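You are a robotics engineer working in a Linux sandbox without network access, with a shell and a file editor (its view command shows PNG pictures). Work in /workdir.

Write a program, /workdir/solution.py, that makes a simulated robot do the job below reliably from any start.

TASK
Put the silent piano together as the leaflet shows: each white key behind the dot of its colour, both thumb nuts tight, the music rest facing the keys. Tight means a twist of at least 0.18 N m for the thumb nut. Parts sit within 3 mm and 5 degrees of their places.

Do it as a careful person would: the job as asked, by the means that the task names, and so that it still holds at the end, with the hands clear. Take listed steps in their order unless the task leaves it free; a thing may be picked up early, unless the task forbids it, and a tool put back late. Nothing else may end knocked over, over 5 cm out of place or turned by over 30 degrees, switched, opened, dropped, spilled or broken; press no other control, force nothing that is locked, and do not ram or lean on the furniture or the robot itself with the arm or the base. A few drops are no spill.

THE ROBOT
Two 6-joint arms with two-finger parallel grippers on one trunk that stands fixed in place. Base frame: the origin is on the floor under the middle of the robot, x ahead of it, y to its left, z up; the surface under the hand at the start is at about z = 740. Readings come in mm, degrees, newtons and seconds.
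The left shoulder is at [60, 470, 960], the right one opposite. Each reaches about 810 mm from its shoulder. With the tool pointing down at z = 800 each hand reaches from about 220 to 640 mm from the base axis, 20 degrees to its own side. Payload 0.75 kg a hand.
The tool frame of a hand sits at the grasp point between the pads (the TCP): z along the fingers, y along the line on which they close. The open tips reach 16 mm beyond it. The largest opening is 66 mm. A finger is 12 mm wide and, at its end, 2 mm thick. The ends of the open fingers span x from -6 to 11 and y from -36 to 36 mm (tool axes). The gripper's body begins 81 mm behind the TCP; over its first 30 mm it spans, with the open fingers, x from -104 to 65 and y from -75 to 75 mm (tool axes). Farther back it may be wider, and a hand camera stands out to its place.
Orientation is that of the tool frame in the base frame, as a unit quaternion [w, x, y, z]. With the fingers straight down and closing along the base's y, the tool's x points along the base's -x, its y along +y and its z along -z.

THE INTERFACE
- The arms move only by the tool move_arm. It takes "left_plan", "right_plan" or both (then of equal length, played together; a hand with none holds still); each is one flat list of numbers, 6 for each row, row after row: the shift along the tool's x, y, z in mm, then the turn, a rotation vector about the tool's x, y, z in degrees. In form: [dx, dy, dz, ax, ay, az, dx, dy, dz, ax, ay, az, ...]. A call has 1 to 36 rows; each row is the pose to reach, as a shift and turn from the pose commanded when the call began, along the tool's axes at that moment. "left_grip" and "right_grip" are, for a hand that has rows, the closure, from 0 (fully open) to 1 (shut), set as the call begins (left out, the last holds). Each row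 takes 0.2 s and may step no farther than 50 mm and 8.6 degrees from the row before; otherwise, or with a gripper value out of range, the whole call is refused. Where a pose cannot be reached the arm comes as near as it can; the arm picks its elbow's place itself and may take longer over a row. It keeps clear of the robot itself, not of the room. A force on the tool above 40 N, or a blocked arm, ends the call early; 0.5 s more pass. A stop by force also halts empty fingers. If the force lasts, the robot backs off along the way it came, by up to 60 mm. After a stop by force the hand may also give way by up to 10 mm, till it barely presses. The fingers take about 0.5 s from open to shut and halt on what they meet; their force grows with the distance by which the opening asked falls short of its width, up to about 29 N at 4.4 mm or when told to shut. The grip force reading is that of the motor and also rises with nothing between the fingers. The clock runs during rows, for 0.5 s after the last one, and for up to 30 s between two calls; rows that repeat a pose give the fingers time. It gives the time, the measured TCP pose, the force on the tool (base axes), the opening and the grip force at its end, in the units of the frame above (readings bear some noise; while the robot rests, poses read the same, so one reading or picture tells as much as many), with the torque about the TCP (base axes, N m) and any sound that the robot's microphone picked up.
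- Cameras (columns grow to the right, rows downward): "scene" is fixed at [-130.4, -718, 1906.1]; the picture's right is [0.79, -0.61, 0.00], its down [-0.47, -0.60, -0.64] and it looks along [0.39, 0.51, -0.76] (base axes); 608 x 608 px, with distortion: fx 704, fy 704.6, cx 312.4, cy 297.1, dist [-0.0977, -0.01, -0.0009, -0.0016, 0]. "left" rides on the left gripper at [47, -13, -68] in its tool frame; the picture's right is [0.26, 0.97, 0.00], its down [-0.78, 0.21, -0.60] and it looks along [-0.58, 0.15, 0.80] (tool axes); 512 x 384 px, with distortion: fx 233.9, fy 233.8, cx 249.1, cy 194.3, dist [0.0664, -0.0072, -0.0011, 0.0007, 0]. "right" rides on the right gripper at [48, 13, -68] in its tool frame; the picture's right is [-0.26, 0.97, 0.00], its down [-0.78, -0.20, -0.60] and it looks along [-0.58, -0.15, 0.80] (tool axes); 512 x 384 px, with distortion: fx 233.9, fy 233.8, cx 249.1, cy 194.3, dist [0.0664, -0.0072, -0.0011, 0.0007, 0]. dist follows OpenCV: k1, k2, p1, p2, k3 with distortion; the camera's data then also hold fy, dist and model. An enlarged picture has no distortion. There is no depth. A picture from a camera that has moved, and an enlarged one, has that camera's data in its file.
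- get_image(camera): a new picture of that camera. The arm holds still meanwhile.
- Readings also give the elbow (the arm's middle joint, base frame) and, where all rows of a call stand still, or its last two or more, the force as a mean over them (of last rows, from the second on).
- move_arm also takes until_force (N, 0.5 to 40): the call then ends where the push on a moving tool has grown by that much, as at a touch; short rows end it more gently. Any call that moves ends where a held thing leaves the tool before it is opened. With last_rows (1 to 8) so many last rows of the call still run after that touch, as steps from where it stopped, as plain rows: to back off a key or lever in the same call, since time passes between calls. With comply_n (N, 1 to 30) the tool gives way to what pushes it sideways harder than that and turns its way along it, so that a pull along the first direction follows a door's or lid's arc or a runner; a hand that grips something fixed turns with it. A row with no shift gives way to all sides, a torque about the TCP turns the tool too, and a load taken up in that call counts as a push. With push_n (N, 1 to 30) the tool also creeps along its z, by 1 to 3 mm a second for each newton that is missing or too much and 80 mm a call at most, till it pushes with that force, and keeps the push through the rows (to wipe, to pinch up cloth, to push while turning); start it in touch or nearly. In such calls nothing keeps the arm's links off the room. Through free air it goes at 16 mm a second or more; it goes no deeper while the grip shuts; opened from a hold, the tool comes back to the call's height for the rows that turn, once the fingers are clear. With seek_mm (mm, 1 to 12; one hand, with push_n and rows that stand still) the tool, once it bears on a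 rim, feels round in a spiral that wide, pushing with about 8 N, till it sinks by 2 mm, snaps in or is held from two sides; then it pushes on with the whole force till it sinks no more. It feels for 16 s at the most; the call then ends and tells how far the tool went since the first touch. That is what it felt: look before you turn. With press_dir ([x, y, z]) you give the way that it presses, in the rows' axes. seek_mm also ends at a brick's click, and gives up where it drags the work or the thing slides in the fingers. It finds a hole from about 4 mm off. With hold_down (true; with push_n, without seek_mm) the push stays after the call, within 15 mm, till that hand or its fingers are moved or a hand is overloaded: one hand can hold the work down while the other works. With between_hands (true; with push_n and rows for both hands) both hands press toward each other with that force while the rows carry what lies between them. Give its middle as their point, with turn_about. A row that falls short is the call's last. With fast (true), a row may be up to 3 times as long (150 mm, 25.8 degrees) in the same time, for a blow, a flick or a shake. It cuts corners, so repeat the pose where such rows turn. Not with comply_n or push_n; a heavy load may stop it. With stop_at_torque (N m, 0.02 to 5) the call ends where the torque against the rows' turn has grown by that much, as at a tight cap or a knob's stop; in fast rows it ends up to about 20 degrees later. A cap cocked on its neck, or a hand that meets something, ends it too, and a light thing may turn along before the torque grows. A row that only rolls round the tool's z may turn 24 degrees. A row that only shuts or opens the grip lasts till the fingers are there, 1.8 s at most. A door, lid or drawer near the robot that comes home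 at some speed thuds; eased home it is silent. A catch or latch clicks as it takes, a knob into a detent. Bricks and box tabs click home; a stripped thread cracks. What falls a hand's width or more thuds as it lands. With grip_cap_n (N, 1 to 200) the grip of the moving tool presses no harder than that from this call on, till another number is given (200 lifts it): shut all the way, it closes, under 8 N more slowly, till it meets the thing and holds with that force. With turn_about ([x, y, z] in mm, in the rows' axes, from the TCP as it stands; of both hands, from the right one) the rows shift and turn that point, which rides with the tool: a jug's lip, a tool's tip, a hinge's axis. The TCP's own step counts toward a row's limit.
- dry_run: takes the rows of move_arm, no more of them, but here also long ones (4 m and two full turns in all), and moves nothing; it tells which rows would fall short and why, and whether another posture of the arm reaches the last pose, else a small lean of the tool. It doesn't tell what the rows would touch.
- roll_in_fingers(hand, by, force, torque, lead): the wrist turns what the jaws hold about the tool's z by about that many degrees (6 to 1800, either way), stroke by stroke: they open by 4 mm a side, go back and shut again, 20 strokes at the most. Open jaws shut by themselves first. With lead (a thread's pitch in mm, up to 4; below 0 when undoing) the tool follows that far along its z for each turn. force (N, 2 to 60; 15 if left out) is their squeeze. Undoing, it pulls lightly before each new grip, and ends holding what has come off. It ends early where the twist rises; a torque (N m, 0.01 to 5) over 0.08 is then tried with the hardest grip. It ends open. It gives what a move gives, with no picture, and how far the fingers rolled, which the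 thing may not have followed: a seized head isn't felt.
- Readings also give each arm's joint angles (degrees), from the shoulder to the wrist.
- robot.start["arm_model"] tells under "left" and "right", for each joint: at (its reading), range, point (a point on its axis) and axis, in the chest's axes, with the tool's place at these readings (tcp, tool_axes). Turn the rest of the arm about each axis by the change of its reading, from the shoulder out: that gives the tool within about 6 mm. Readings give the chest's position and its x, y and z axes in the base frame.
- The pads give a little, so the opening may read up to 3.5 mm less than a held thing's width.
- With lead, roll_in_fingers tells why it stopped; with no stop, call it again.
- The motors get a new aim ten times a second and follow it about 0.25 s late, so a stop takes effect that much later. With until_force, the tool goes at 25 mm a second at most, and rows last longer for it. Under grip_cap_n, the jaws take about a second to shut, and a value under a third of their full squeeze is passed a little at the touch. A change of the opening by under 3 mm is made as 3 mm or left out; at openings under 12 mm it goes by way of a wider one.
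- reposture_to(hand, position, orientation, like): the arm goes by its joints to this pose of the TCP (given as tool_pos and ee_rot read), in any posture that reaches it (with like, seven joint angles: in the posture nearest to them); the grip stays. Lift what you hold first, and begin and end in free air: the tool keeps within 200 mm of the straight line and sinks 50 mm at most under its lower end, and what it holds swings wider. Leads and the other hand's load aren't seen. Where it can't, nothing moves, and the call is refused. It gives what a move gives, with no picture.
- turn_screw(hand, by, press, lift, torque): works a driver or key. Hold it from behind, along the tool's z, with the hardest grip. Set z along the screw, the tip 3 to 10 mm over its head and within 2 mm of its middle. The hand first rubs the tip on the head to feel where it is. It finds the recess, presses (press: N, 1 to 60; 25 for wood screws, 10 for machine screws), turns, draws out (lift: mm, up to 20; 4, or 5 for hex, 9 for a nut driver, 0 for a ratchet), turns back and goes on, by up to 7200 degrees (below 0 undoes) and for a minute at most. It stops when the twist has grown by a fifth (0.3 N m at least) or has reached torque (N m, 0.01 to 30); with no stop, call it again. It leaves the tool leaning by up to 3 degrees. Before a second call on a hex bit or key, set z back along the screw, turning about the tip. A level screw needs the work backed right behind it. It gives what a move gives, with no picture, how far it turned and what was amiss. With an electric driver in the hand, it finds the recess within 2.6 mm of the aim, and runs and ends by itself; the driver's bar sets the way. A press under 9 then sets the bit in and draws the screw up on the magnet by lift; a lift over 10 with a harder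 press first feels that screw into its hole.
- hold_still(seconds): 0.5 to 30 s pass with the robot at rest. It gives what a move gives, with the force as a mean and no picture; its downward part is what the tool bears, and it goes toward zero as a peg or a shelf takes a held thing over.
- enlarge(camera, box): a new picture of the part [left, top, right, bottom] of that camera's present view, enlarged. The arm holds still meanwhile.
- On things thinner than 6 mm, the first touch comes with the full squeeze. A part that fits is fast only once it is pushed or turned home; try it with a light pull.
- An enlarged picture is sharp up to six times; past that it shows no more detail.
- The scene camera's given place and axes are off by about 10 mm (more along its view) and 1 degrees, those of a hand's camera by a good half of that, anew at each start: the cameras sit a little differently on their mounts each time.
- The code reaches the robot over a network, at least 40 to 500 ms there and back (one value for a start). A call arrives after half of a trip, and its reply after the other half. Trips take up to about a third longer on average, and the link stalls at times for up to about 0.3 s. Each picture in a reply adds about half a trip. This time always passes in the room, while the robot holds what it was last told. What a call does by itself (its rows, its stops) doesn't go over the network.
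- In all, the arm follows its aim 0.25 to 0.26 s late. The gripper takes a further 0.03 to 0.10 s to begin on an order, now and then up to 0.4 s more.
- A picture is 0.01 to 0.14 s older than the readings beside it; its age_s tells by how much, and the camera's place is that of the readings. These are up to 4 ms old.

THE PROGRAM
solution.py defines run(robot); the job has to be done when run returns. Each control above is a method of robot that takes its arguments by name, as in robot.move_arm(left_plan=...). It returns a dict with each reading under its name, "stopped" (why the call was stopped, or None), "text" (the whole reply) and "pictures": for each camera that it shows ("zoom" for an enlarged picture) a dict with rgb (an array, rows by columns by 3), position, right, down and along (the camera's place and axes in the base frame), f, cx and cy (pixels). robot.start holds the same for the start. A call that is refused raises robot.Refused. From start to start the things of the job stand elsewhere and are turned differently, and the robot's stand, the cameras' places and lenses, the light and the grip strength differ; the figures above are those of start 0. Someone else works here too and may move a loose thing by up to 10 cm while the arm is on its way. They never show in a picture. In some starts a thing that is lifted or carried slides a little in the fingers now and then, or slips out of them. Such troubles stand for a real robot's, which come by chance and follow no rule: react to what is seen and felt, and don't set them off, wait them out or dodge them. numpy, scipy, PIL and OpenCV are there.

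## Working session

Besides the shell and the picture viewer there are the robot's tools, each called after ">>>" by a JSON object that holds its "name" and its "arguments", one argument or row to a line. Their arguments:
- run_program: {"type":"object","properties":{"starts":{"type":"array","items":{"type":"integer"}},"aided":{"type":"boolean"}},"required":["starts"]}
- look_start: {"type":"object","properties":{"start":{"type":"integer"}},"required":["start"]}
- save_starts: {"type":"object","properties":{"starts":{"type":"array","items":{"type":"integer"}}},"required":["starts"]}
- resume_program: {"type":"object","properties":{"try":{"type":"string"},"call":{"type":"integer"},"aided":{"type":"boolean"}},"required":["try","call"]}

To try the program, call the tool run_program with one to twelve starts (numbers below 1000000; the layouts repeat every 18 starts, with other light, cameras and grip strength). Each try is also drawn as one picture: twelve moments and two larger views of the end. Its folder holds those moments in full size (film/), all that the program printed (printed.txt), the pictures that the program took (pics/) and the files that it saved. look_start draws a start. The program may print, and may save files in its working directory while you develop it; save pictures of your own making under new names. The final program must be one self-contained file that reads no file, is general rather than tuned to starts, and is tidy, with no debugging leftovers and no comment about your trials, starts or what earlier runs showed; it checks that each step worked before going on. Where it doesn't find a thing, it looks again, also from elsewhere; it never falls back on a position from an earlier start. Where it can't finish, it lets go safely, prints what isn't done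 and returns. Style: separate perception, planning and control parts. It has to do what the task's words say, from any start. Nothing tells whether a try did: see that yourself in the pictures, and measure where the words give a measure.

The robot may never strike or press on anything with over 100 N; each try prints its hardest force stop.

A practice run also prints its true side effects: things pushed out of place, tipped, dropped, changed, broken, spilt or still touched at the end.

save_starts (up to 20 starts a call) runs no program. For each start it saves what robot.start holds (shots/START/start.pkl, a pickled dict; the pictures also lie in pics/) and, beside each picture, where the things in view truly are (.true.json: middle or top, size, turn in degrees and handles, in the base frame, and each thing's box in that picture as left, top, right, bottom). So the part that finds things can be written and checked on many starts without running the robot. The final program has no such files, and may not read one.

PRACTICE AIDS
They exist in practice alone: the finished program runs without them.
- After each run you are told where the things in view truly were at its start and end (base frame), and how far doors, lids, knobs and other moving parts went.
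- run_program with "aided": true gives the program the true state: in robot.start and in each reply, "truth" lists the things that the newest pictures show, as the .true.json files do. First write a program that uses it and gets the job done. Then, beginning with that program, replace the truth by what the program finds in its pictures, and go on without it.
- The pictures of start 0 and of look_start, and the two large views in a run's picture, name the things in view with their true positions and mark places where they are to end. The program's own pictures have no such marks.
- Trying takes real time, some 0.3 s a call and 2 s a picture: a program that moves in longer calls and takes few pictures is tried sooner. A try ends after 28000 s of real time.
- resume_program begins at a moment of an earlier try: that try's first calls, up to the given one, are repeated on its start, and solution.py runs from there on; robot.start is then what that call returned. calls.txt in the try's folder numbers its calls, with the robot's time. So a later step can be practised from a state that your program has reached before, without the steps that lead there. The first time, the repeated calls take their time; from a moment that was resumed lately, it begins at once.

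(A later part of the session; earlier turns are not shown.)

View /workdir/tmp/sc0.png

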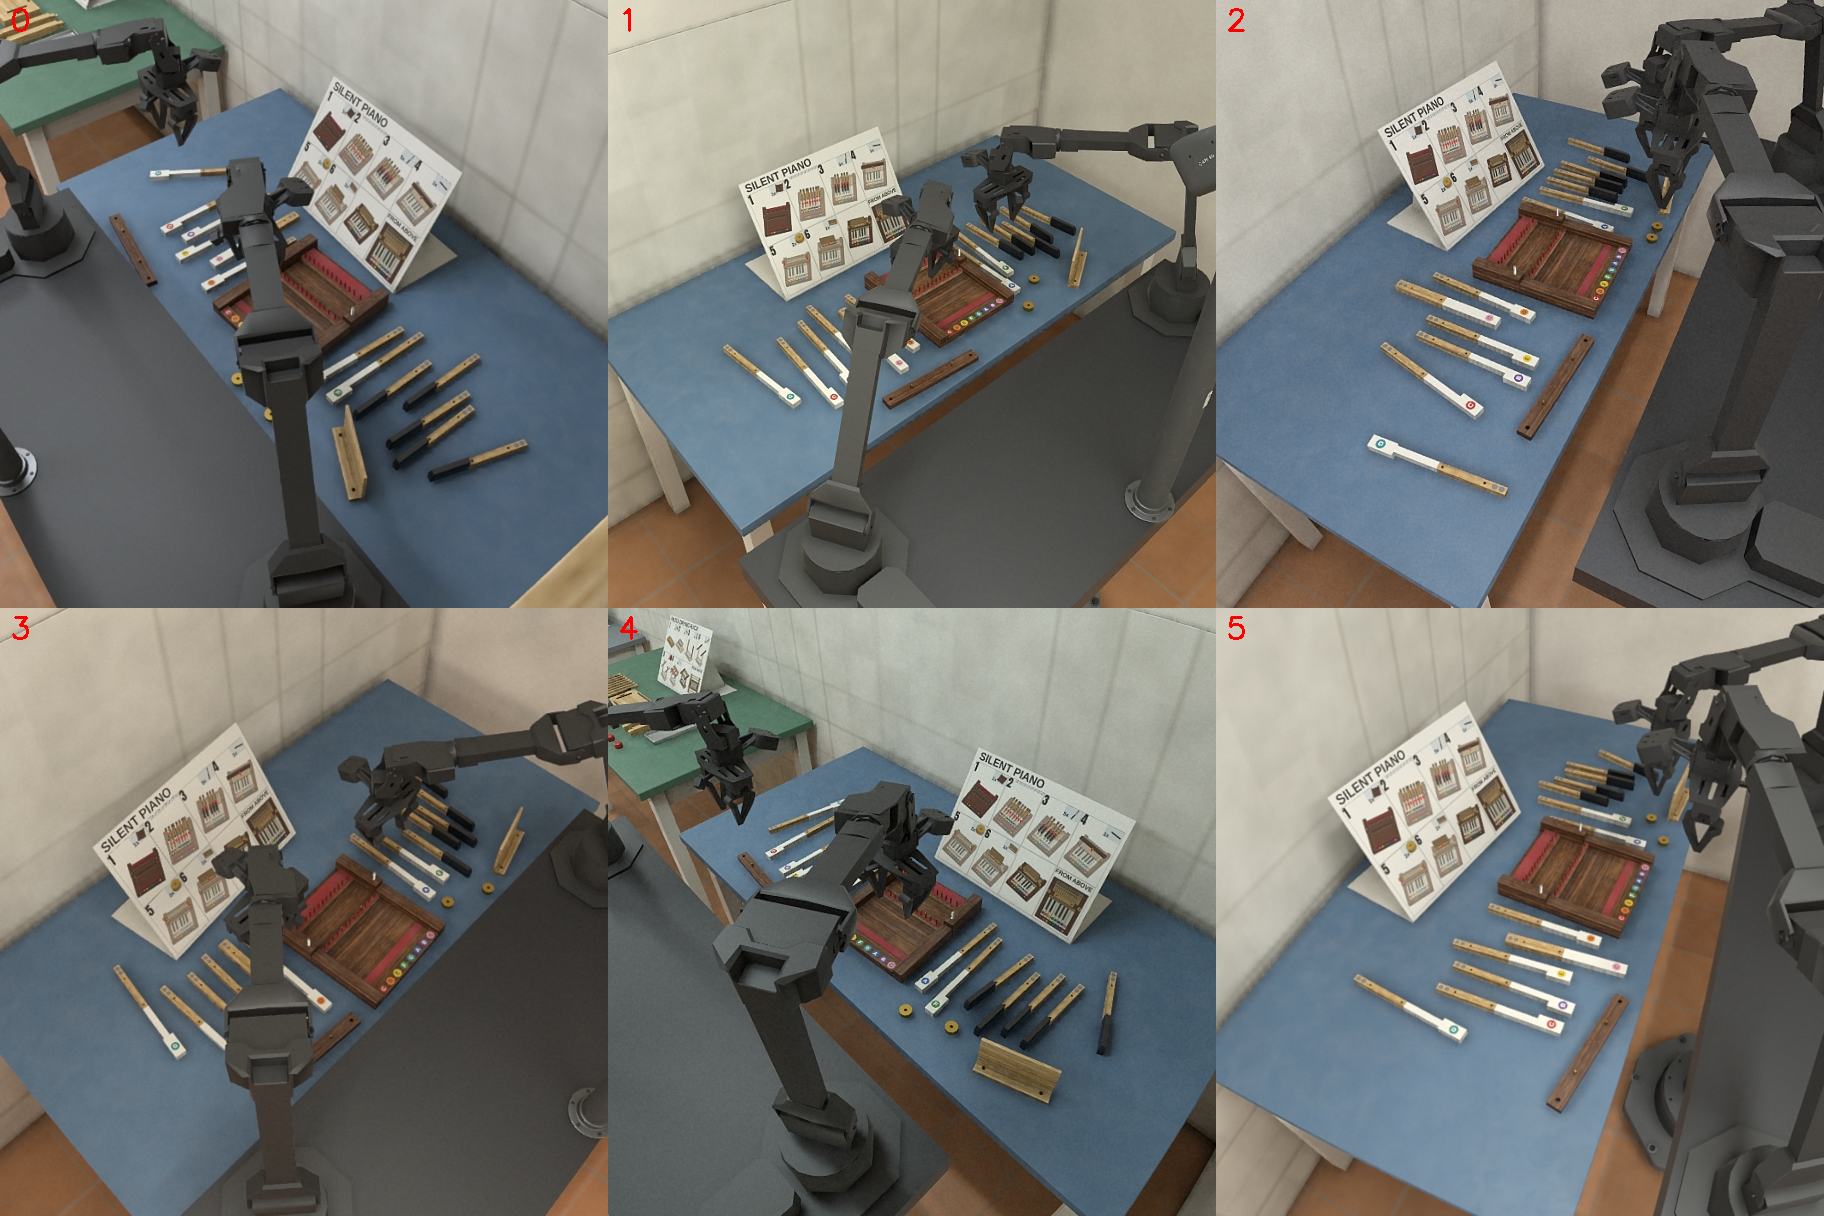

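View /workdir/tmp/sc1.png

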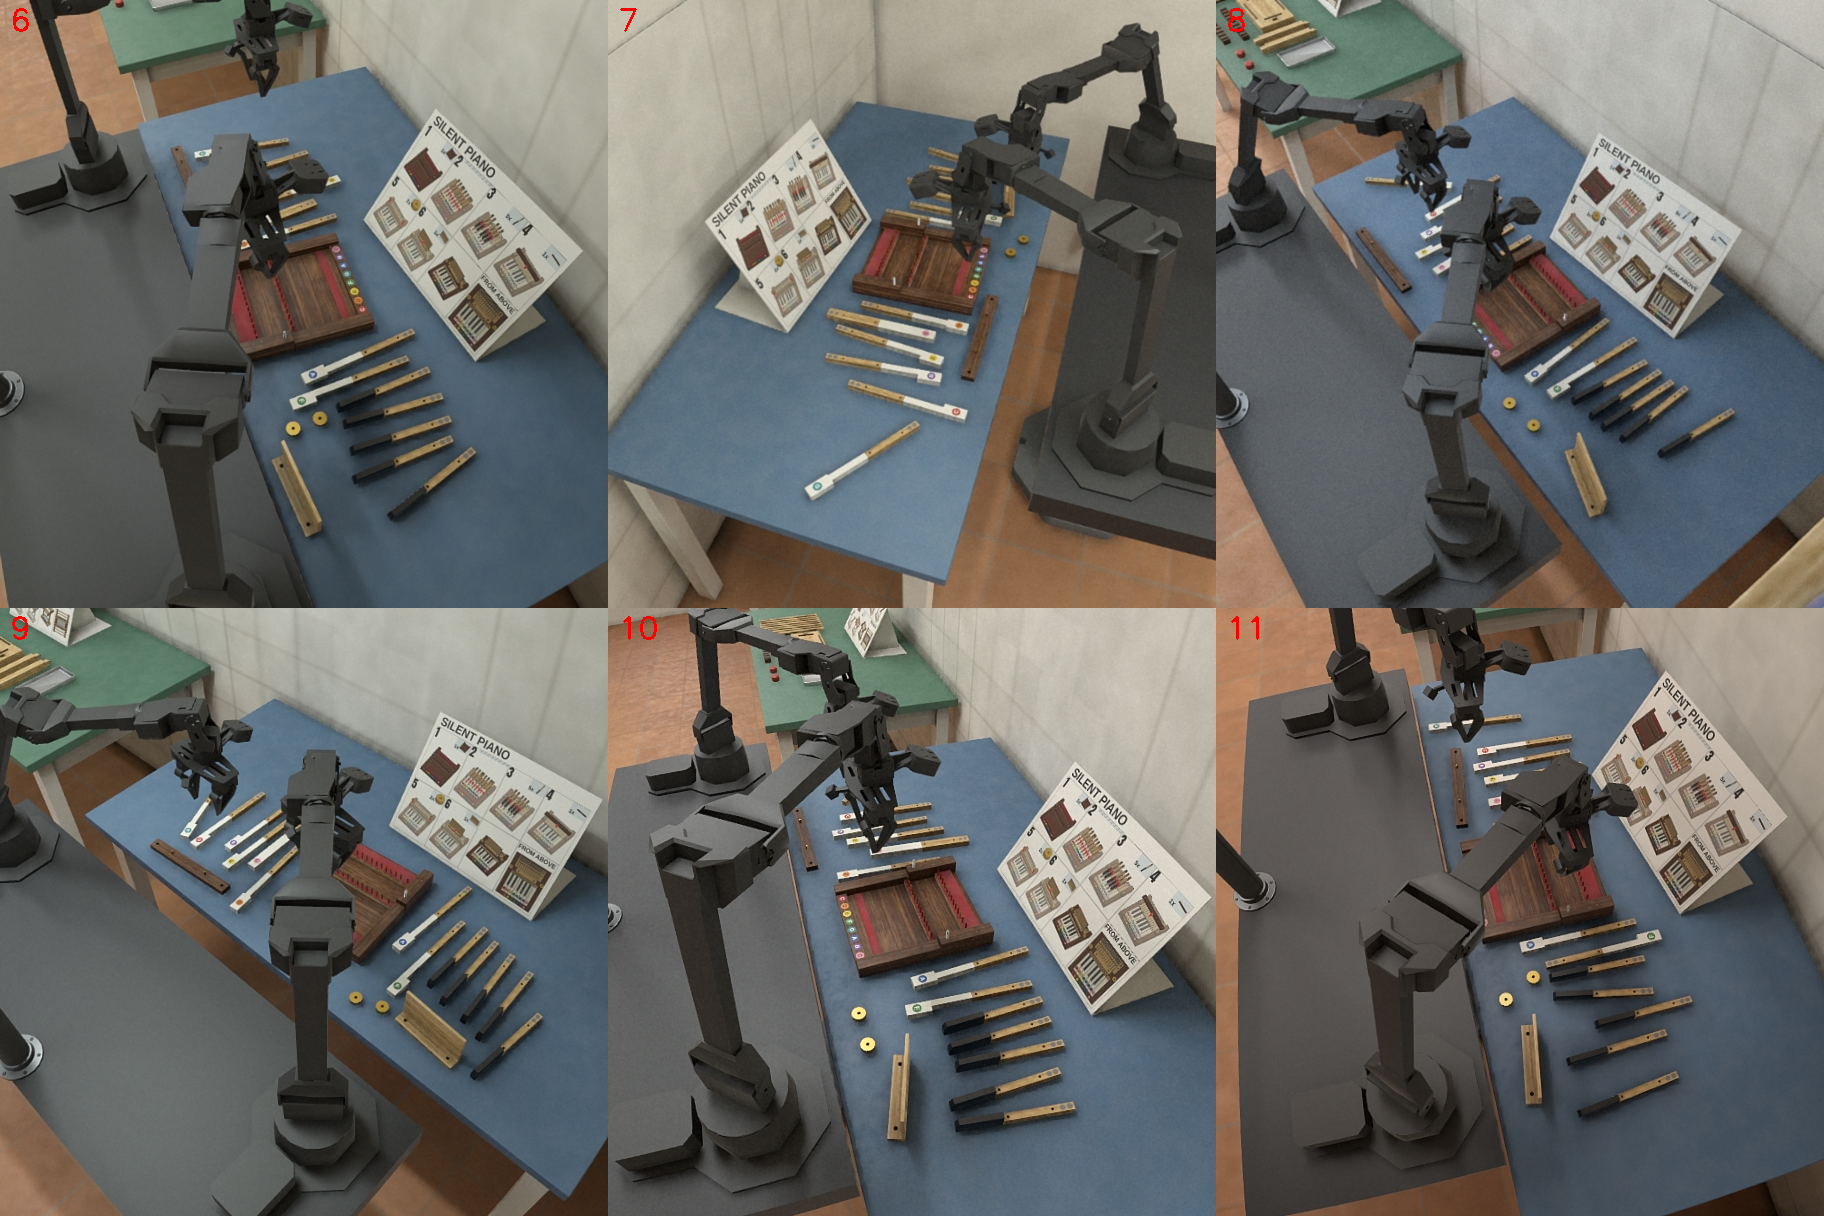

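View /workdir/tmp/sc2.png

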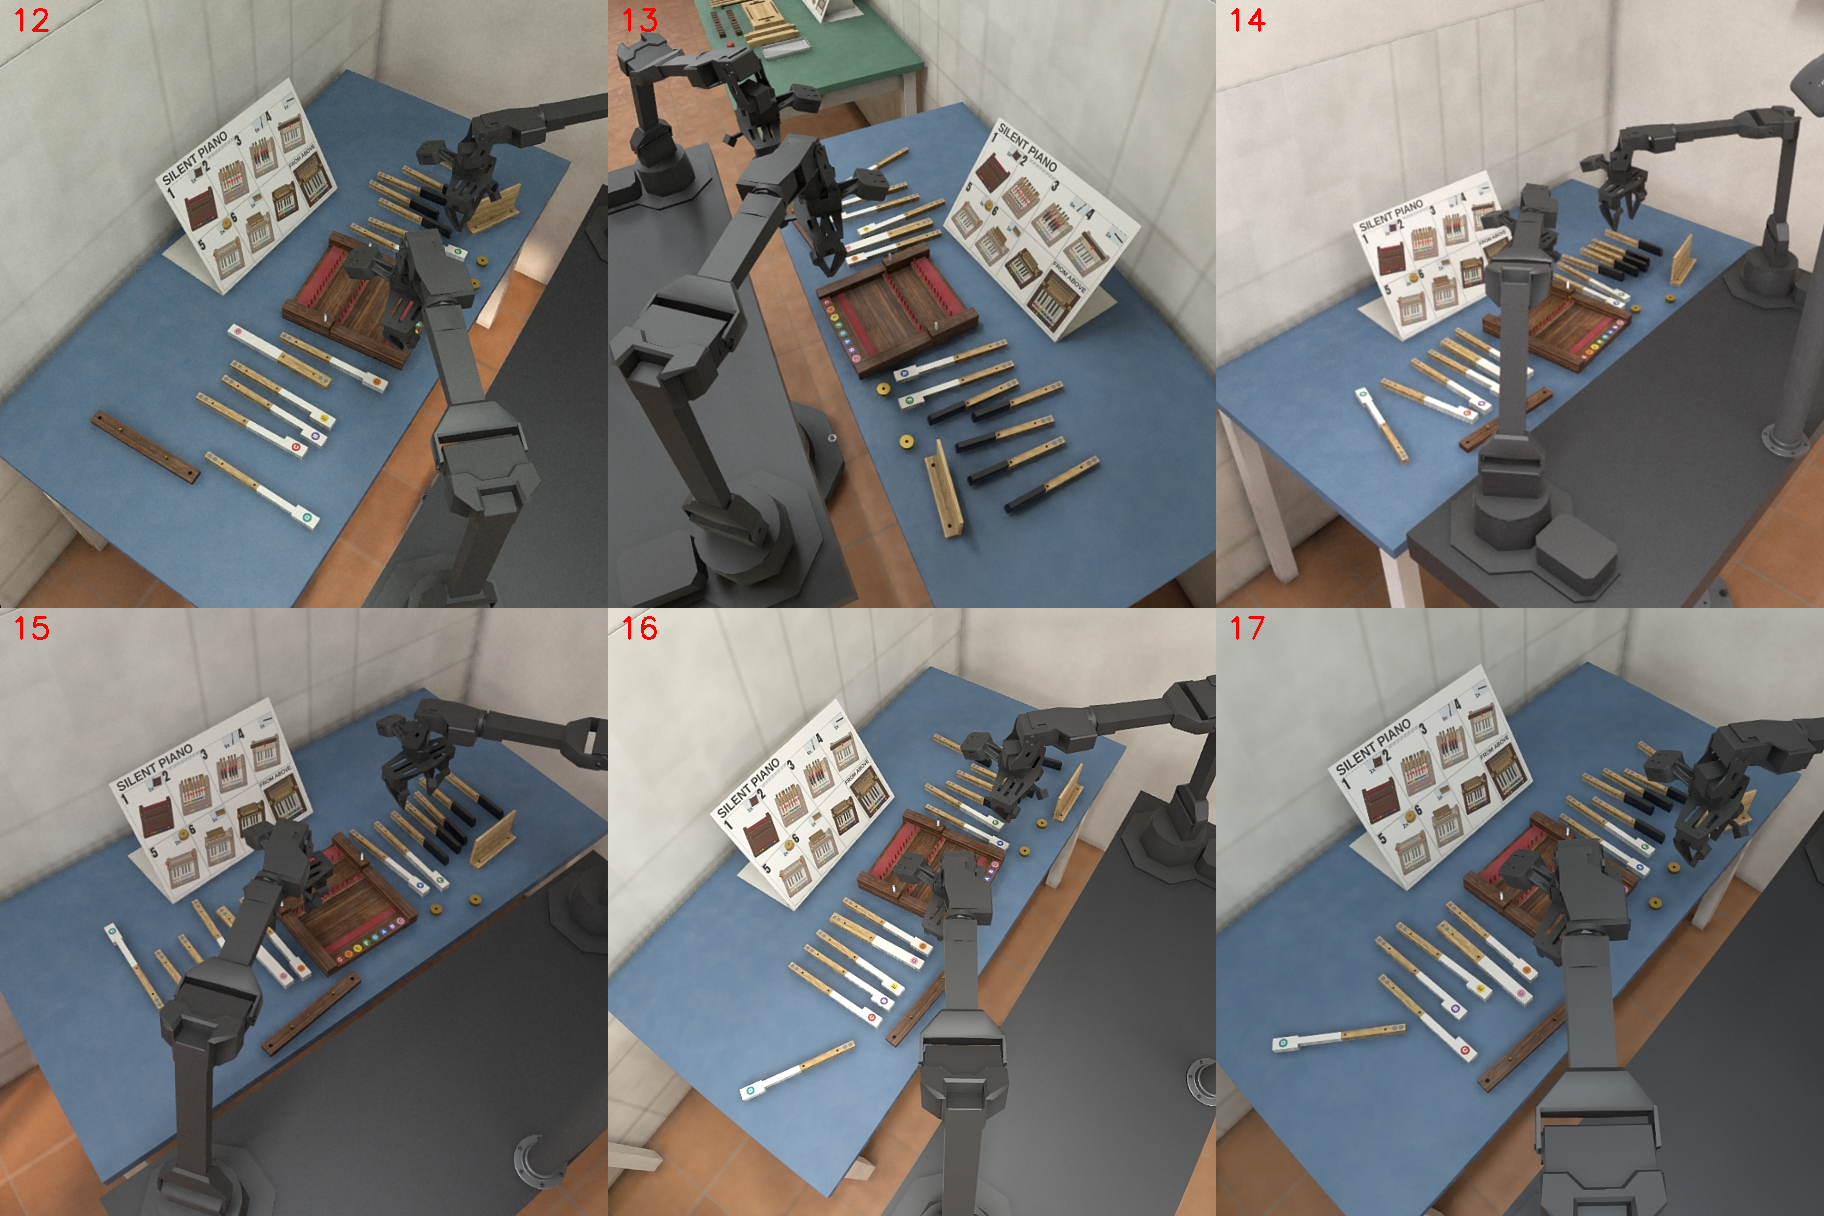

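```bash
cd /workdir; cat > solution.py <<'EOF'
import numpy as np, pickle, time
from scipy.spatial.transform import Rotation as Rot
def run(robot):
    print([a for a in dir(robot) if not a.startswith('_')])
    print(robot.start.keys())
    print(robot.start.get('truth'))
    r=robot.move_arm(right_plan=[0,-45,0,0,0,0, 0,-90,0,0,0,0, 0,-135,0,0,0,0, 0,-180,0,0,0,0, 0,-225,0,0,0,0, 0,-270,0,0,0,0], left_plan=[0,0,0,0,0,0]*6)
    print(r['text']); print(r.keys(), r['pictures'].keys())
    r=robot.get_image(camera='scene'); print(r['text']); print(r.keys(), r['pictures'].keys())
    for box in ([280,70,470,300],[290,70,400,180],[350,110,470,230],[270,150,390,270],[340,190,460,310],[205,220,395,380],[140,160,300,320],[320,320,540,500]):
        r=robot.enlarge(camera='scene',box=box)
        print(r['text']); print({k:(v.shape if k=='rgb' else v) for k,v in r['pictures']['zoom'].items()})
    r=robot.enlarge(camera='left',box=[0,0,256,192]); print({k:(v.shape if k=='rgb' else v) for k,v in r['pictures']['zoom'].items()})
    r=robot.enlarge(camera='left',box=[0,0,512,384]); print({k:(v.shape if k=='rgb' else v) for k,v in r['pictures']['zoom'].items()})
    r=robot.dry_run(left_plan=[0,0,300,0,0,0]); print(r)
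    r=robot.hold_still(seconds=0.5); print(r)
EOF
```

```text
(no output)
```

>>> {"name": "run_program", "arguments": {
  "starts": [0],
  "aided": true
}}

```text
start 0: the program ran to its end; ended at 8 s after 14 calls; force stops 0; side effects: none; picture: runs/003_start0/film.png
truly, at the start (base frame, mm): key bed middle [433.0, 51.0, 772.0], turned -84.0 degrees; red dot key middle [433.0, 425.0, 747.0], turned -89.0 degrees; black key middle [450.0, -223.0, 753.0], turned -89.0 degrees; orange dot key middle [418.0, 217.0, 747.0], turned -90.0 degrees; black key middle [537.0, -269.0, 753.0], turned -90.0 degrees; yellow dot key middle [418.0, 327.0, 747.0], turned -90.0 degrees; green dot key middle [460.0, -166.0, 747.0], turned -90.0 degrees; black key middle [459.0, -314.0, 753.0], turned -93.0 degrees; teal dot key middle [488.0, 553.0, 747.0], turned -123.0 degrees; black key middle [442.0, -347.0, 753.0], turned -90.0 degrees; blue dot key middle [438.0, -119.0, 747.0], turned -93.0 degrees; black key middle [472.0, -431.0, 753.0], turned -108.0 degrees; purple dot key middle [459.0, 374.0, 747.0], turned -89.0 degrees; pink dot key middle [469.0, 272.0, 747.0], turned -86.0 degrees; key rail middle [228.0, 420.0, 752.0], turned 82.0 degrees; music rest middle [284.0, -289.0, 782.0], turned -117.0 degrees
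truly, at the end (base frame, mm): key bed middle [433.0, 51.0, 772.0], turned -84.0 degrees; red dot key middle [433.0, 425.0, 747.0], turned -89.0 degrees; black key middle [450.0, -223.0, 753.0], turned -89.0 degrees; orange dot key middle [418.0, 217.0, 747.0], turned -90.0 degrees; black key middle [537.0, -269.0, 753.0], turned -90.0 degrees; yellow dot key middle [418.0, 327.0, 747.0], turned -90.0 degrees; green dot key middle [460.0, -166.0, 747.0], turned -90.0 degrees; black key middle [459.0, -314.0, 753.0], turned -93.0 degrees; teal dot key middle [488.0, 553.0, 747.0], turned -123.0 degrees; black key middle [442.0, -347.0, 753.0], turned -90.0 degrees; blue dot key middle [438.0, -119.0, 747.0], turned -93.0 degrees; black key middle [472.0, -431.0, 753.0], turned -108.0 degrees; purple dot key middle [459.0, 374.0, 747.0], turned -89.0 degrees; pink dot key middle [469.0, 272.0, 747.0], turned -86.0 degrees; key rail middle [228.0, 420.0, 752.0], turned 82.0 degrees; music rest middle [284.0, -289.0, 782.0], turned -117.0 degrees
ngles': [37.8, -12.5, 0.0, 107.6, 0.1, 85.7, 37.3], 'right_elbow': [55.1, -473.8, 1265.9], 'chest position': [0.0, 0.1, 960.1], 'chest axes': [[1.0, 0.0, 0.0], [0.0, 1.0, 0.0], [0.0, 0.0, 1.0]], 'truth': [{'name': 'key bed', 'centre': [433.0, 51.0, 772.0], 'size': [244.0, 280.0, 65.0], 'yaw': -84.0, 'tilt': 0, 'foot_top_z': [740.0, 805.0]}, {'name': 'red dot key', 'centre': [433.0, 425.0, 747.0], 'size': [23.0, 245.0, 15.0], 'yaw': -89.0, 'tilt': 0, 'foot_top_z': [740.0, 755.0]}, {'name': 'black key', 'centre': [450.0, -223.0, 753.0], 'size': [12.0, 196.0, 26.0], 'yaw': -89.0, 'tilt': 0, 'foot_top_z': [740.0, 766.0]}, {'name': 'orange dot key', 'centre': [418.0, 217.0, 747.0], 'size': [22.0, 245.0, 15.0], 'yaw': -90.0, 'tilt':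 0, 'foot_top_z': [740.0, 755.0]}, {'name': 'black key', 'centre': [537.0, -269.0, 753.0], 'size': [12.0, 196.0, 26.0], 'yaw': -90.0, 'tilt': 0, 'foot_top_z': [740.0, 766.0]}, {'name': 'yellow dot key', 'centre': [418.0, 327.0, 747.0], 'size': [22.0, 245.0, 15.0], 'yaw': -90.0, 'tilt': 0, 'foot_top_z': [740.0, 755.0]}, {'name': 'green dot key', 'centre': [460.0, -166.0, 747.0], 'size': [22.0, 245.0, 15.0], 'yaw': -90.0, 'tilt': 0, 'foot_top_z': [740.0, 755.0]}, {'name': 'black key', 'centre': [459.0, -314.0, 753.0], 'size': [12.0, 196.0, 26.0], 'yaw': -93.0, 'tilt': 0, 'foot_top_z': [740.0, 766.0]}, {'name': 'teal dot key', 'centre': [488.0, 553.0, 747.0], 'size': [22.0, 245.0, 15.0], 'yaw': -123.0, 'tilt': 0, 'foot_top_z': [740.0, 755.0]}, {'name': 'black key', 'centre': [442.0, -347.0, 753.0], 'size': [12.0, 196.0, 26.0], 'yaw': -90.0, 'tilt': 0, 'foot_top_z': [740.0, 766.0]}, {'name': 'blue dot key', 'centre': [438.0, -119.0, 747.0], 'size': [22.0, 245.0, 15.0], 'yaw': -93.0, 'tilt': 0, 'foot_top_z': [740.0, 755.0]}, {'name': 'black key', 'centre': [472.0, -431.0, 753.0], 'size': [12.0, 196.0, 26.0], 'yaw': -108.0, 'tilt': 0, 'foot_top_z': [740.0, 766.0]}, {'name': 'purple dot key', 'centre': [459.0, 374.0, 747.0], 'size': [22.0, 245.0, 15.0], 'yaw': -89.0, 'tilt': 0, 'foot_top_z': [740.0, 755.0]}, {'name': 'pink dot key', 'centre': [469.0, 272.0, 747.0], 'size': [23.0, 245.0, 15.0], 'yaw': -86.0, 'tilt': 0, 'foot_top_z': [740.0, 755.0]}, {'name': 'key rail', 'centre': [228.0, 420.0, 752.0], 'size': [244.0, 28.0, 24.0], 'yaw': 82.0, 'tilt': 0, 'foot_top_z': [740.0, 763.0]}, {'name': 'music rest', 'centre': [284.0, -289.0, 782.0], 'size': [144.0, 28.0, 85.0], 'yaw': -117.0, 'tilt': 0, 'foot_top_z': [740.0, 825.0]}], 'pictures': {}}
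```

```bash
cd /workdir; ls -R runs/003_start0; cut -c1-900 runs/003_start0/printed.txt | head -150; cat runs/003_start0/calls.txt
```

```text
runs/003_start0:
calls.txt
film
film.png
pics
printed.txt
solution.py

runs/003_start0/film:
00_0s.png
01_0s.png
02_2s.png
03_2s.png
04_2s.png
05_2s.png
06_8s.png
07_8s.png
08_8s.png
09_8s.png
10_8s.png
11_8s.png

runs/003_start0/pics:
000_left.json
000_left.png
000_right.json
000_right.png
000_scene.json
000_scene.png
002_scene.json
002_scene.png
003_zoom.json
003_zoom.png
004_zoom.json
004_zoom.png
005_zoom.json
005_zoom.png
006_zoom.json
006_zoom.png
007_zoom.json
007_zoom.png
008_zoom.json
008_zoom.png
009_zoom.json
009_zoom.png
010_zoom.json
010_zoom.png
011_zoom.json
011_zoom.png
012_zoom.json
012_zoom.png
['Refused', 'start']
dict_keys(['stopped', 'text', 'clock', 'left_tool_pos', 'left_ee_rot', 'left_contact_force', 'left_moment', 'left_grip_width', 'left_gripper_force', 'left_joint angles', 'left_elbow', 'right_tool_pos', 'right_ee_rot', 'right_contact_force', 'right_moment', 'right_grip_width', 'right_gripper_force', 'right_joint angles', 'right_elbow', 'chest position', 'chest axes', 'truth', 'pictures', 'arm_model'])
[{'name': 'key bed', 'centre': [433.0, 51.0, 772.0], 'size': [244.0, 280.0, 65.0], 'yaw': -84.0, 'tilt': 0, 'foot_top_z': [740.0, 805.0]}, {'name': 'red dot key', 'centre': [433.0, 425.0, 747.0], 'size': [23.0, 245.0, 15.0], 'yaw': -89.0, 'tilt': 0, 'foot_top_z': [740.0, 755.0]}, {'name': 'black key', 'centre': [450.0, -223.0, 753.0], 'size': [12.0, 196.0, 26.0], 'yaw': -89.0, 'tilt': 0, 'foot_top_z': [740.0, 766.0]}, {'name': 'orange dot key', 'centre': [418.0, 217.0, 747.0], 'size': [22.0, 245.0, 15.0], 'yaw': -90.0, 'tilt': 0, 'foot_top_z': [740.0, 755.0]}, {'name': 'black key', 'centre': [537.0, -269.0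, 753.0], 'size': [12.0, 196.0, 26.0], 'yaw': -90.0, 'tilt': 0, 'foot_top_z': [740.0, 766.0]}, {'name': 'yellow dot key', 'centre': [418.0, 327.0, 747.0], 'size': [22.0, 245.0, 15.0], 'yaw': -90.0, 'tilt': 0, 'foot_top_z': [740.0, 755.0]}, {'name': 'green dot key', 'centre': [460.0, -16
clock: 1.9
left_tool_pos: [334.9, 321.6, 1086.4]
left_ee_rot: [-0.005, 0.001, 1.0, 0.004]
left_contact_force: [0.9, -1.0, 1.0]
left_moment: [0.09, 0.03, 0.0]
left_grip_width: 66.0
left_gripper_force: 0.1
left_joint angles: [28.4, -8.3, 0.0, 94.4, -0.1, 94.7, 28.3]
left_elbow: [74.0, 463.2, 1264.9]
right_tool_pos: [289.3, -291.4, 1040.4]
right_ee_rot: [-0.005, -0.004, 1.0, -0.004]
right_contact_force: [6.6, 5.6, 4.6]
right_moment: [-0.23, 0.21, 0.02]
right_grip_width: 66.0
right_gripper_force: 0.1
right_joint angles: [37.9, -12.3, 0.0, 107.2, 0.1, 85.9, 37.4]
right_elbow: [55.9, -472.9, 1265.9]
left joints allow a turn about the tool's z of: [200.0, -140.0]
right joints allow a turn about the tool's z of: [130.0, -210.0]
chest position: [0.0, 0.1, 960.1]
chest axes: [[1.0, 0.0, 0.0], [0.0, 1.0, 0.0], [0.0, 0.0, 1.0]]
dict_keys(['stopped', 'text', 'clock', 'left_tool_pos', 'left_ee_rot', 'left_contact_force', 'left_moment', 'left_grip_width', 'left_gripper_force', 'left_joint angles', 'left_elbow', 'right_tool_pos', 'right_ee_rot', 'right_contact_force', 'right_moment', 'right_grip_width', 'right_gripper_force', 'right_joint angles', 'right_elbow', "left joints allow a turn about the tool's z of", "right joints allow a turn about the tool's z of", 'chest position', 'chest axes', 'truth', 'pictures']) dict_keys([])
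taken
dict_keys(['stopped', 'text', 'taken', 'truth', 'pictures']) dict_keys(['scene'])
2.60 times; it has an f, cx and cy of its own
{'position': array([-130.4, -718. , 1906.1]), 'right': array([ 0.791 , -0.6119,  0.    ]), 'down': array([-0.4679, -0.6048, -0.6444]), 'along': array([ 0.3943,  0.5097, -0.7647]), 'f': 1833.9, 'cx': 137.7, 'cy': 600.3, 'age_s': 0.026, 'rgb': (608, 608, 3)}
5.42 times; it has an f, cx and cy of its own
{'position': array([-130.4, -718. , 1906.1]), 'right': array([ 0.791 , -0.6119,  0.    ]), 'down': array([-0.4679, -0.6048, -0.6444]), 'along': array([ 0.3943,  0.5097, -0.7647]), 'f': 3812.3, 'cx': 124.3, 'cy': 1242.9, 'age_s': 0.046, 'rgb': (608, 608, 3)}
4.98 times; it has an f, cx and cy of its own
{'position': array([-130.4, -718. , 1906.1]), 'right': array([ 0.791 , -0.6119,  0.    ]), 'down': array([-0.4679, -0.6048, -0.6444]), 'along': array([ 0.3943,  0.5097, -0.7647]), 'f': 3504.0, 'cx': -187.1, 'cy': 941.8, 'age_s': 0.041, 'rgb': (608, 608, 3)}
5.04 times; it has an f, cx and cy of its own
{'position': array([-130.4, -718. , 1906.1]), 'right': array([ 0.791 , -0.6119,  0.    ]), 'down': array([-0.4679, -0.6048, -0.6444]), 'along': array([ 0.3943,  0.5097, -0.7647]), 'f': 3546.4, 'cx': 214.3, 'cy': 744.2, 'age_s': 0.04, 'rgb': (608, 608, 3)}
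5.02 times; it has an f, cx and cy of its own
{'position': array([-130.4, -718. , 1906.1]), 'right': array([ 0.791 , -0.6119,  0.    ]), 'down': array([-0.4679, -0.6048, -0.6444]), 'along': array([ 0.3943,  0.5097, -0.7647]), 'f': 3533.8, 'cx': -138.5, 'cy': 541.7, 'age_s': 0.026, 'rgb': (608, 608, 3)}
3.19 times; it has an f, cx and cy of its own
{'position': array([-130.4, -718. , 1906.1]), 'right': array([ 0.791 , -0.6119,  0.    ]), 'down': array([-0.4679, -0.6048, -0.6444]), 'along': array([ 0.3943,  0.5097, -0.7647]), 'f': 2245.4, 'cx': 343.5, 'cy': 294.5, 'age_s': 0.045, 'rgb': (608, 608, 3)}
3.77 times; it has an f, cx and cy of its own
{'position': array([-130.4, -718. , 1906.1]), 'right': array([ 0.791 , -0.6119,  0.    ]), 'down': array([-0.4679, -0.6048, -0.6444]), 'along': array([ 0.3943,  0.5097, -0.7647]), 'f': 2651.8, 'cx': 654.5, 'cy': 520.7, 'age_s': 0.018, 'rgb': (608, 608, 3)}
2.70 times; it has an f, cx and cy of its own
{'position': array([-130.4, -718. , 1906.1]), 'right': array([ 0.791 , -0.6119,  0.    ]), 'down': array([-0.4679, -0.6048, -0.6444]), 'along': array([ 0.3943,  0.5097, -0.7647]), 'f': 1901.8, 'cx': -20.7, 'cy': -6.8, 'age_s': 0.017, 'rgb': (608, 608, 3)}
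{'position': array([ 288.6,  308.1, 1155.1]), 'right': array([-0.2556,  0.9667,  0.0088]), 'down': array([0.7821, 0.2014, 0.5898]), 'along': array([ 0.5684,  0.1576, -0.8075]), 'f': 486.6, 'cx': 493.6, 'cy': 388.0, 'age_s': 0.016, 'rgb': (384, 512, 3)}
{'position': array([ 288.6,  308.1, 1155.1]), 'right': array([-0.2557,  0.9667,  0.0088]), 'down': array([0.782 , 0.2014, 0.5898]), 'along': array([ 0.5684,  0.1576, -0.8075]), 'f': 242.9, 'cx': 253.5, 'cy': 193.6, 'age_s': 0.022, 'rgb': (384, 512, 3)}
{'stopped': None, 'text': 'every row is in reach', 'every row is in reach': '', 'truth': [{'name': 'key bed', 'centre': [433.0, 51.0, 772.0], 'size': [244.0, 280.0, 65.0], 'yaw': -84.0, 'tilt': 0, 'foot_top_z': [740.0, 805.0]}, {'name': 'red dot key', 'centre': [433.0, 425.0, 747.0], 'size': [23.0, 245.0, 15.0], 'yaw': -89.0, 'tilt': 0, 'foot_top_z': [740.0, 755.0]}, {'name': 'black key', 'centre': [450.0, -223.0, 753.0], 'size': [12.0, 196.0, 26.0], 'yaw': -89.0, 'tilt': 0, 'foot_top_z': [740.0, 766.0]}, {'name': 'orange dot key', 'centre': [418.0, 217.0, 747.0], 'size': [22.0, 245.0, 15.0], 'yaw': -90.0, 'tilt': 0, 'foot_top_z': [740.0, 755.0]}, {'name': 'black key', 'centre': [537.0, -269.0, 753.0], 'size': [12.0, 196.0, 26.0], 'yaw': -90.0, 'tilt': 0, 'foot_top_z': [740.0, 766.0]}, {'name': 'yellow dot key', 'centre': [418.0, 327.0, 747.0], 'size': [22.0, 245.0, 15.0], 'yaw': -90.0, 
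{'stopped': None, 'text': 'clock: 8.1\nleft_tool_pos: [334.8, 321.6, 1086.3]\nleft_ee_rot: [-0.005, 0.001, 1.0, 0.004]\nleft_contact_force: [1.3, -1.7, 0.3]\nleft_mean force: [1.14, -1.1, 0.86]\nleft_moment: [0.08, 0.02, 0.06]\nleft_grip_width: 66.0\nleft_gripper_force: 0.1\nleft_joint angles: [28.4, -8.3, 0.0, 94.4, 0.0, 94.7, 28.3]\nleft_elbow: [74.0, 463.2, 1264.9]\nright_tool_pos: [288.2, -292.2, 1039.6]\nright_ee_rot: [-0.006, -0.004, 1.0, -0.004]\nright_contact_force: [5.3, 5.0, 2.3]\nright_mean force: [5.33, 4.76, 2.56]\nright_moment: [-0.14, 0.11, 0.06]\nright_grip_width: 66.0\nright_gripper_force: 0.0\nright_joint angles: [37.8, -12.5, 0.0, 107.6, 0.1, 85.7, 37.3]\nright_elbow: [55.1, -473.8, 1265.9]\nchest position: [0.0, 0.1, 960.1]\nchest axes: [[1.0, 0.0, 0.0], [0.0, 1.0, 0.0], [0.0, 0.0, 1.0]]', 'clock': 8.1, 'left_tool_pos': [334.8, 321.6, 1086.3], 'left_ee_rot': [-0.005, 
1 1.9 s move_arm
2 2.2 s get_image
3 2.6 s enlarge
4 3.0 s enlarge
5 3.4 s enlarge
6 3.8 s enlarge
7 4.3 s enlarge
8 4.7 s enlarge
9 5.1 s enlarge
10 5.5 s enlarge
11 5.9 s enlarge
12 6.4 s enlarge
13 6.8 s dry_run
14 8.1 s hold_still
```

View /workdir/runs/003_start0/film.png

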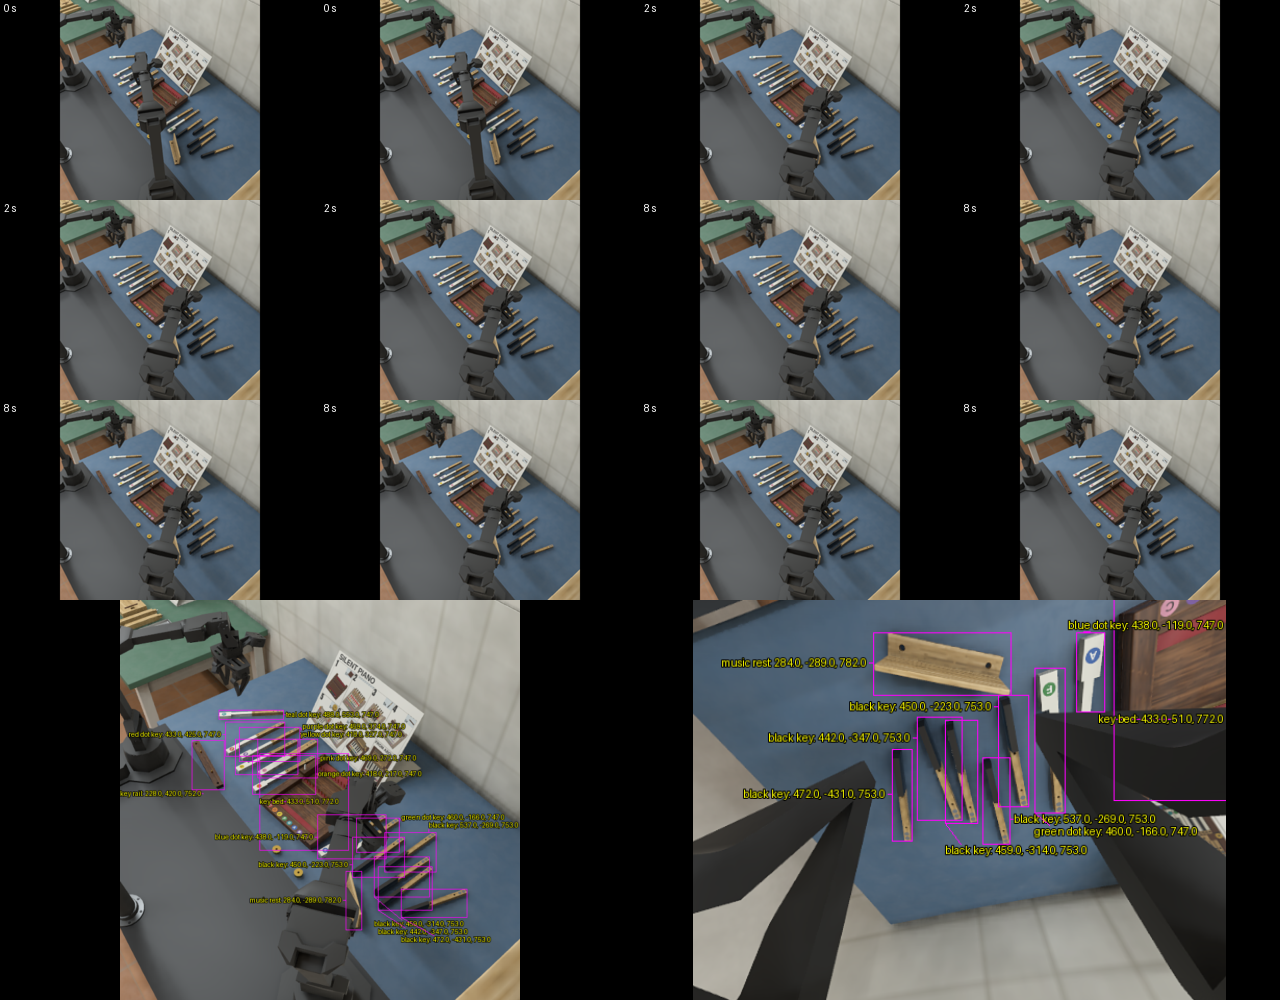

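```bash
cd /workdir; python3 -c "
import cv2,numpy as np
ims=[cv2.imread(f'runs/003_start0/pics/{i:03d}_zoom.png') for i in (4,5,6,7,8,9)]
cv2.imwrite('tmp/a.png',np.vstack([np.hstack(ims[:3]),np.hstack(ims[3:])]))
"
```

```text
(no output)
```

View /workdir/tmp/a.png

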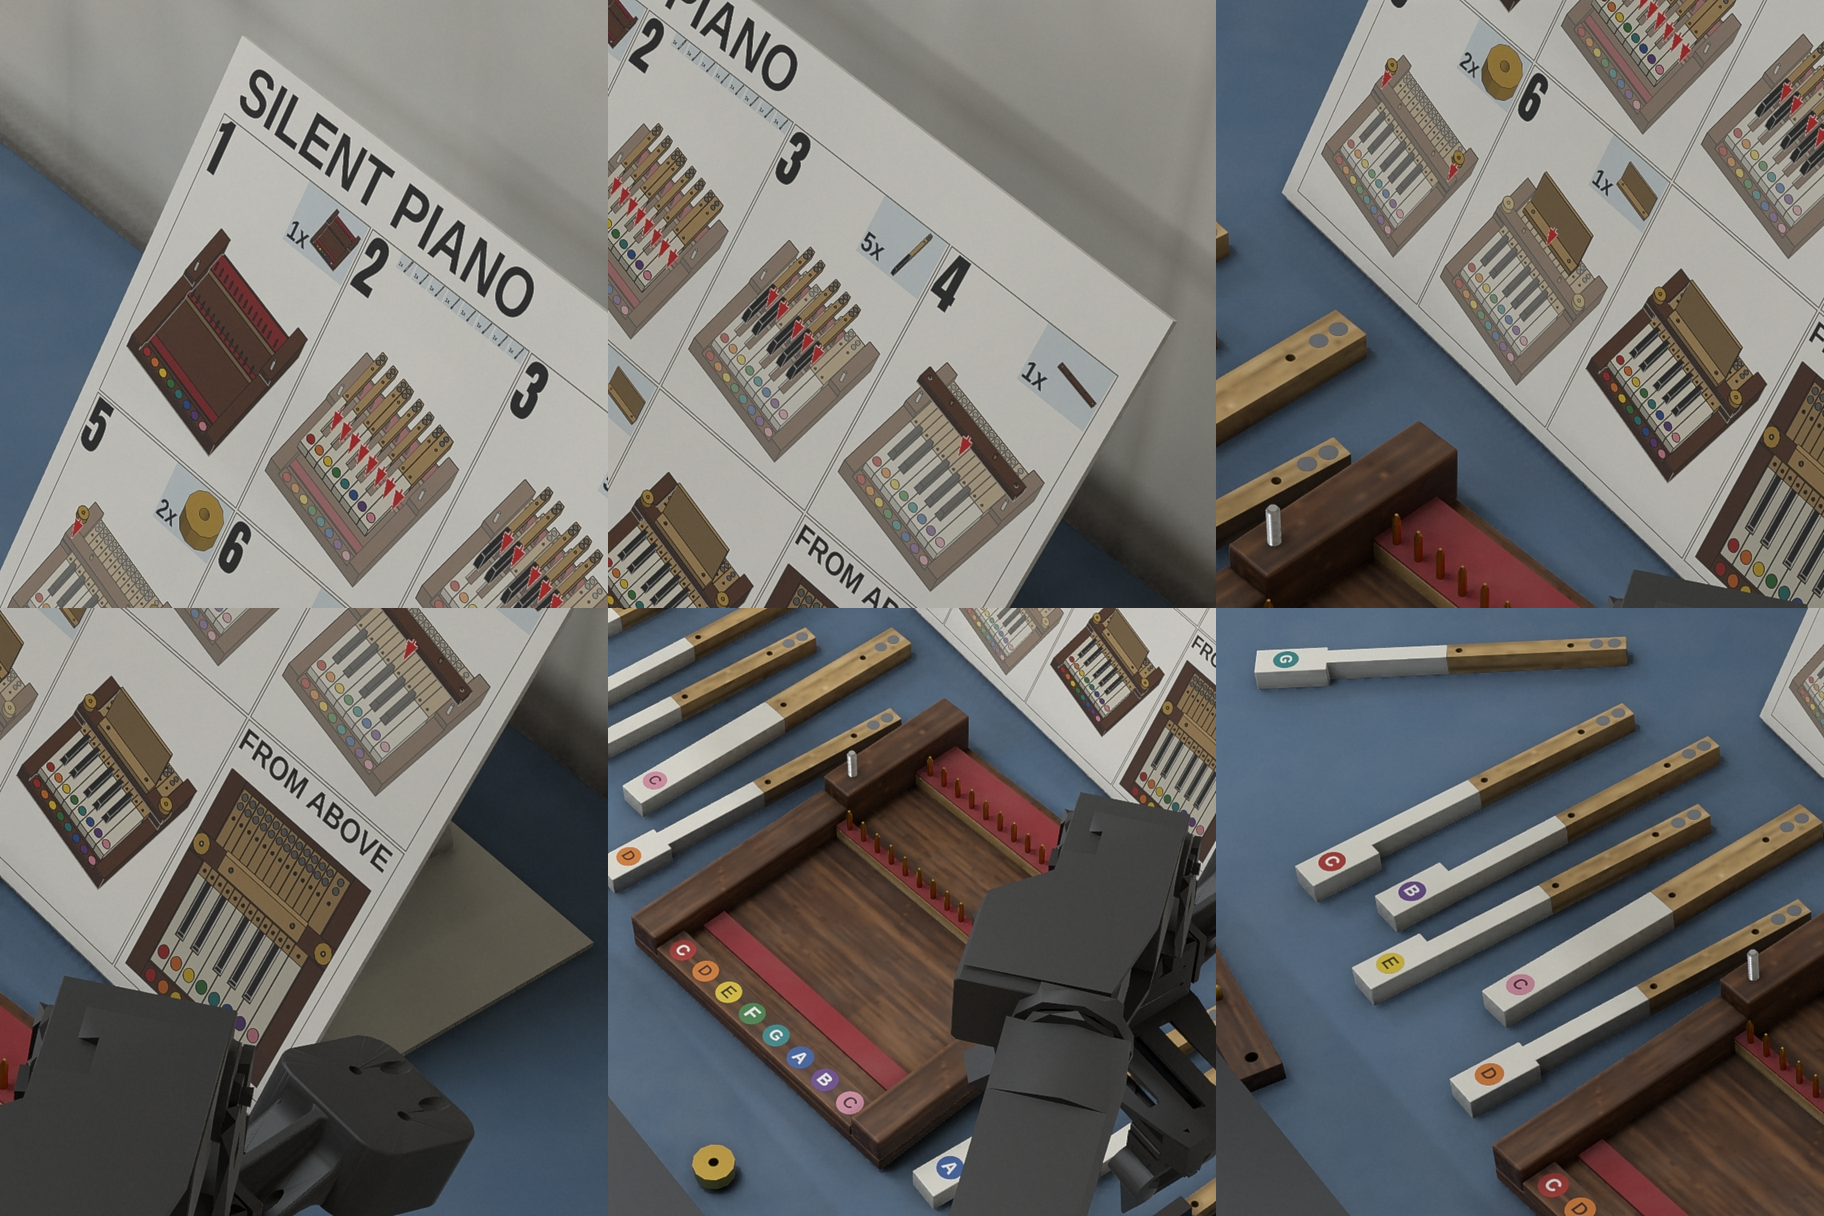

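```bash
mkdir -p /workdir/dev; cd /workdir; cat > dev/base.py <<'EOF'
import numpy as np, pickle, time, cv2
from scipy.spatial.transform import Rotation as Rot
def pose(p, R=np.eye(3)):
    T=np.eye(4); T[:3,:3]=R; T[:3,3]=p; return T
def inv(T):
    return pose(-T[:3,:3].T@T[:3,3], T[:3,:3].T)
def rot(axis,deg):
    return Rot.from_euler(axis,deg,degrees=True).as_matrix()
DOWN=np.diag([-1.,1,-1])
def tool(p,yaw=0,tilt=0,flip=False,roll=0):
    # tilt>0: fingers point forward (along yaw)
    R=rot('z',yaw)@rot('x',roll)@rot('y',-tilt)@DOWN
    if flip: R=R@rot('z',180)
    return pose(p,R)
def read(r,h):
    q=r[h+'_ee_rot']; return pose(r[h+'_tool_pos'],Rot.from_quat([q[1],q[2],q[3],q[0]]).as_matrix())
class Arms:
    def __init__(s,robot):
        s.r=robot; s.last=robot.start; s.cmd={h:read(robot.start,h) for h in('left','right')}; s.log=[]
    def rows(s,h,Ts):
        out=[]
        for T in Ts:
            D=inv(s.cmd[h])@T
            out+=list(D[:3,3])+list(Rot.from_matrix(D[:3,:3]).as_rotvec(degrees=True))
        return [float(v) for v in out]
    def path(s,A,B,mm=40,deg=8):
        rv=Rot.from_matrix(A[:3,:3].T@B[:3,:3]).as_rotvec()
        n=max(1,int(np.ceil(max(np.linalg.norm(B[:3,3]-A[:3,3])/mm,np.degrees(np.linalg.norm(rv))/deg))))
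        return [pose(A[:3,3]+(B[:3,3]-A[:3,3])*k/n,A[:3,:3]@Rot.from_rotvec(rv*k/n).as_matrix()) for k in range(1,n+1)]
    def play(s,h,Ts,**kw):
        for i in range(0,len(Ts),18 if len(Ts)>22 else 22):
            c=Ts[i:i+(18 if len(Ts)>22 else 22)]
            s.last=s.r.move_arm(**{h+'_plan':s.rows(h,c)},**kw); s.cmd[h]=c[-1]
            s.log.append(('move',h,c[-1],{k:v for k,v in s.last.items() if k not in('pictures',)}))
            if s.last['stopped']: print('STOPPED',s.last['stopped'])
        return s.last
    def go(s,h,T,mm=40,hold=0,**kw):
        return s.play(h,s.path(s.cmd[h],T,mm)+[T]*hold,**kw)
    def spin(s,h,deg):
        n=int(np.ceil(abs(deg)/22)); C=s.cmd[h]
        return s.play(h,[C@pose([0,0,0],rot('z',deg*k/n)) for k in range(1,n+1)])
    def pic(s,cam,box=None,tag=None):
        r=s.r.enlarge(camera=cam,box=[float(b) for b in box]) if box is not None else s.r.get_image(camera=cam)
        p=r['pictures']['zoom' if box is not None else cam]
        s.log.append(('pic',cam,tag,p,{k:v for k,v in s.last.items() if k not in('pictures',)},r.get('truth')))
        return p
    def save(s):
        pickle.dump((s.log,{k:v for k,v in s.r.start.items()}),open('log.pkl','wb'))
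EOF
cat > dev/e1.py <<'EOF'
def run(robot):
    a=Arms(robot); t0=time.time()
    a.go('left',tool([300,420,1000]))
    a.go('right',tool([330,-200,1000])); a.spin('right',-180 if 0 else -170)
    print(a.last['text'])
    for i,(p,yaw,tilt) in enumerate([([370,-40,930],10,30),([400,-120,860],30,35),([320,-130,860],50,40),([420,-30,850],0,35),([300,-20,850],0,30),([330,-430,900],0,35),([430,-380,880],0,35),([430,-250,880],0,35)]):
        a.go('right',tool(p,yaw,tilt,True),hold=3)
        print(a.last['stopped'],a.last['right_tool_pos'],a.last['right_joint angles'])
        a.pic('right',[0,0,512,384],i)
        for box in ([60,0,260,150],[250,0,450,150],[60,140,260,290],[250,140,450,290]):
            a.pic('right',box,i)
        print(time.time()-t0)
    a.save()
EOF
cat dev/base.py dev/e1.py > solution.py
```

```text
(no output)
```

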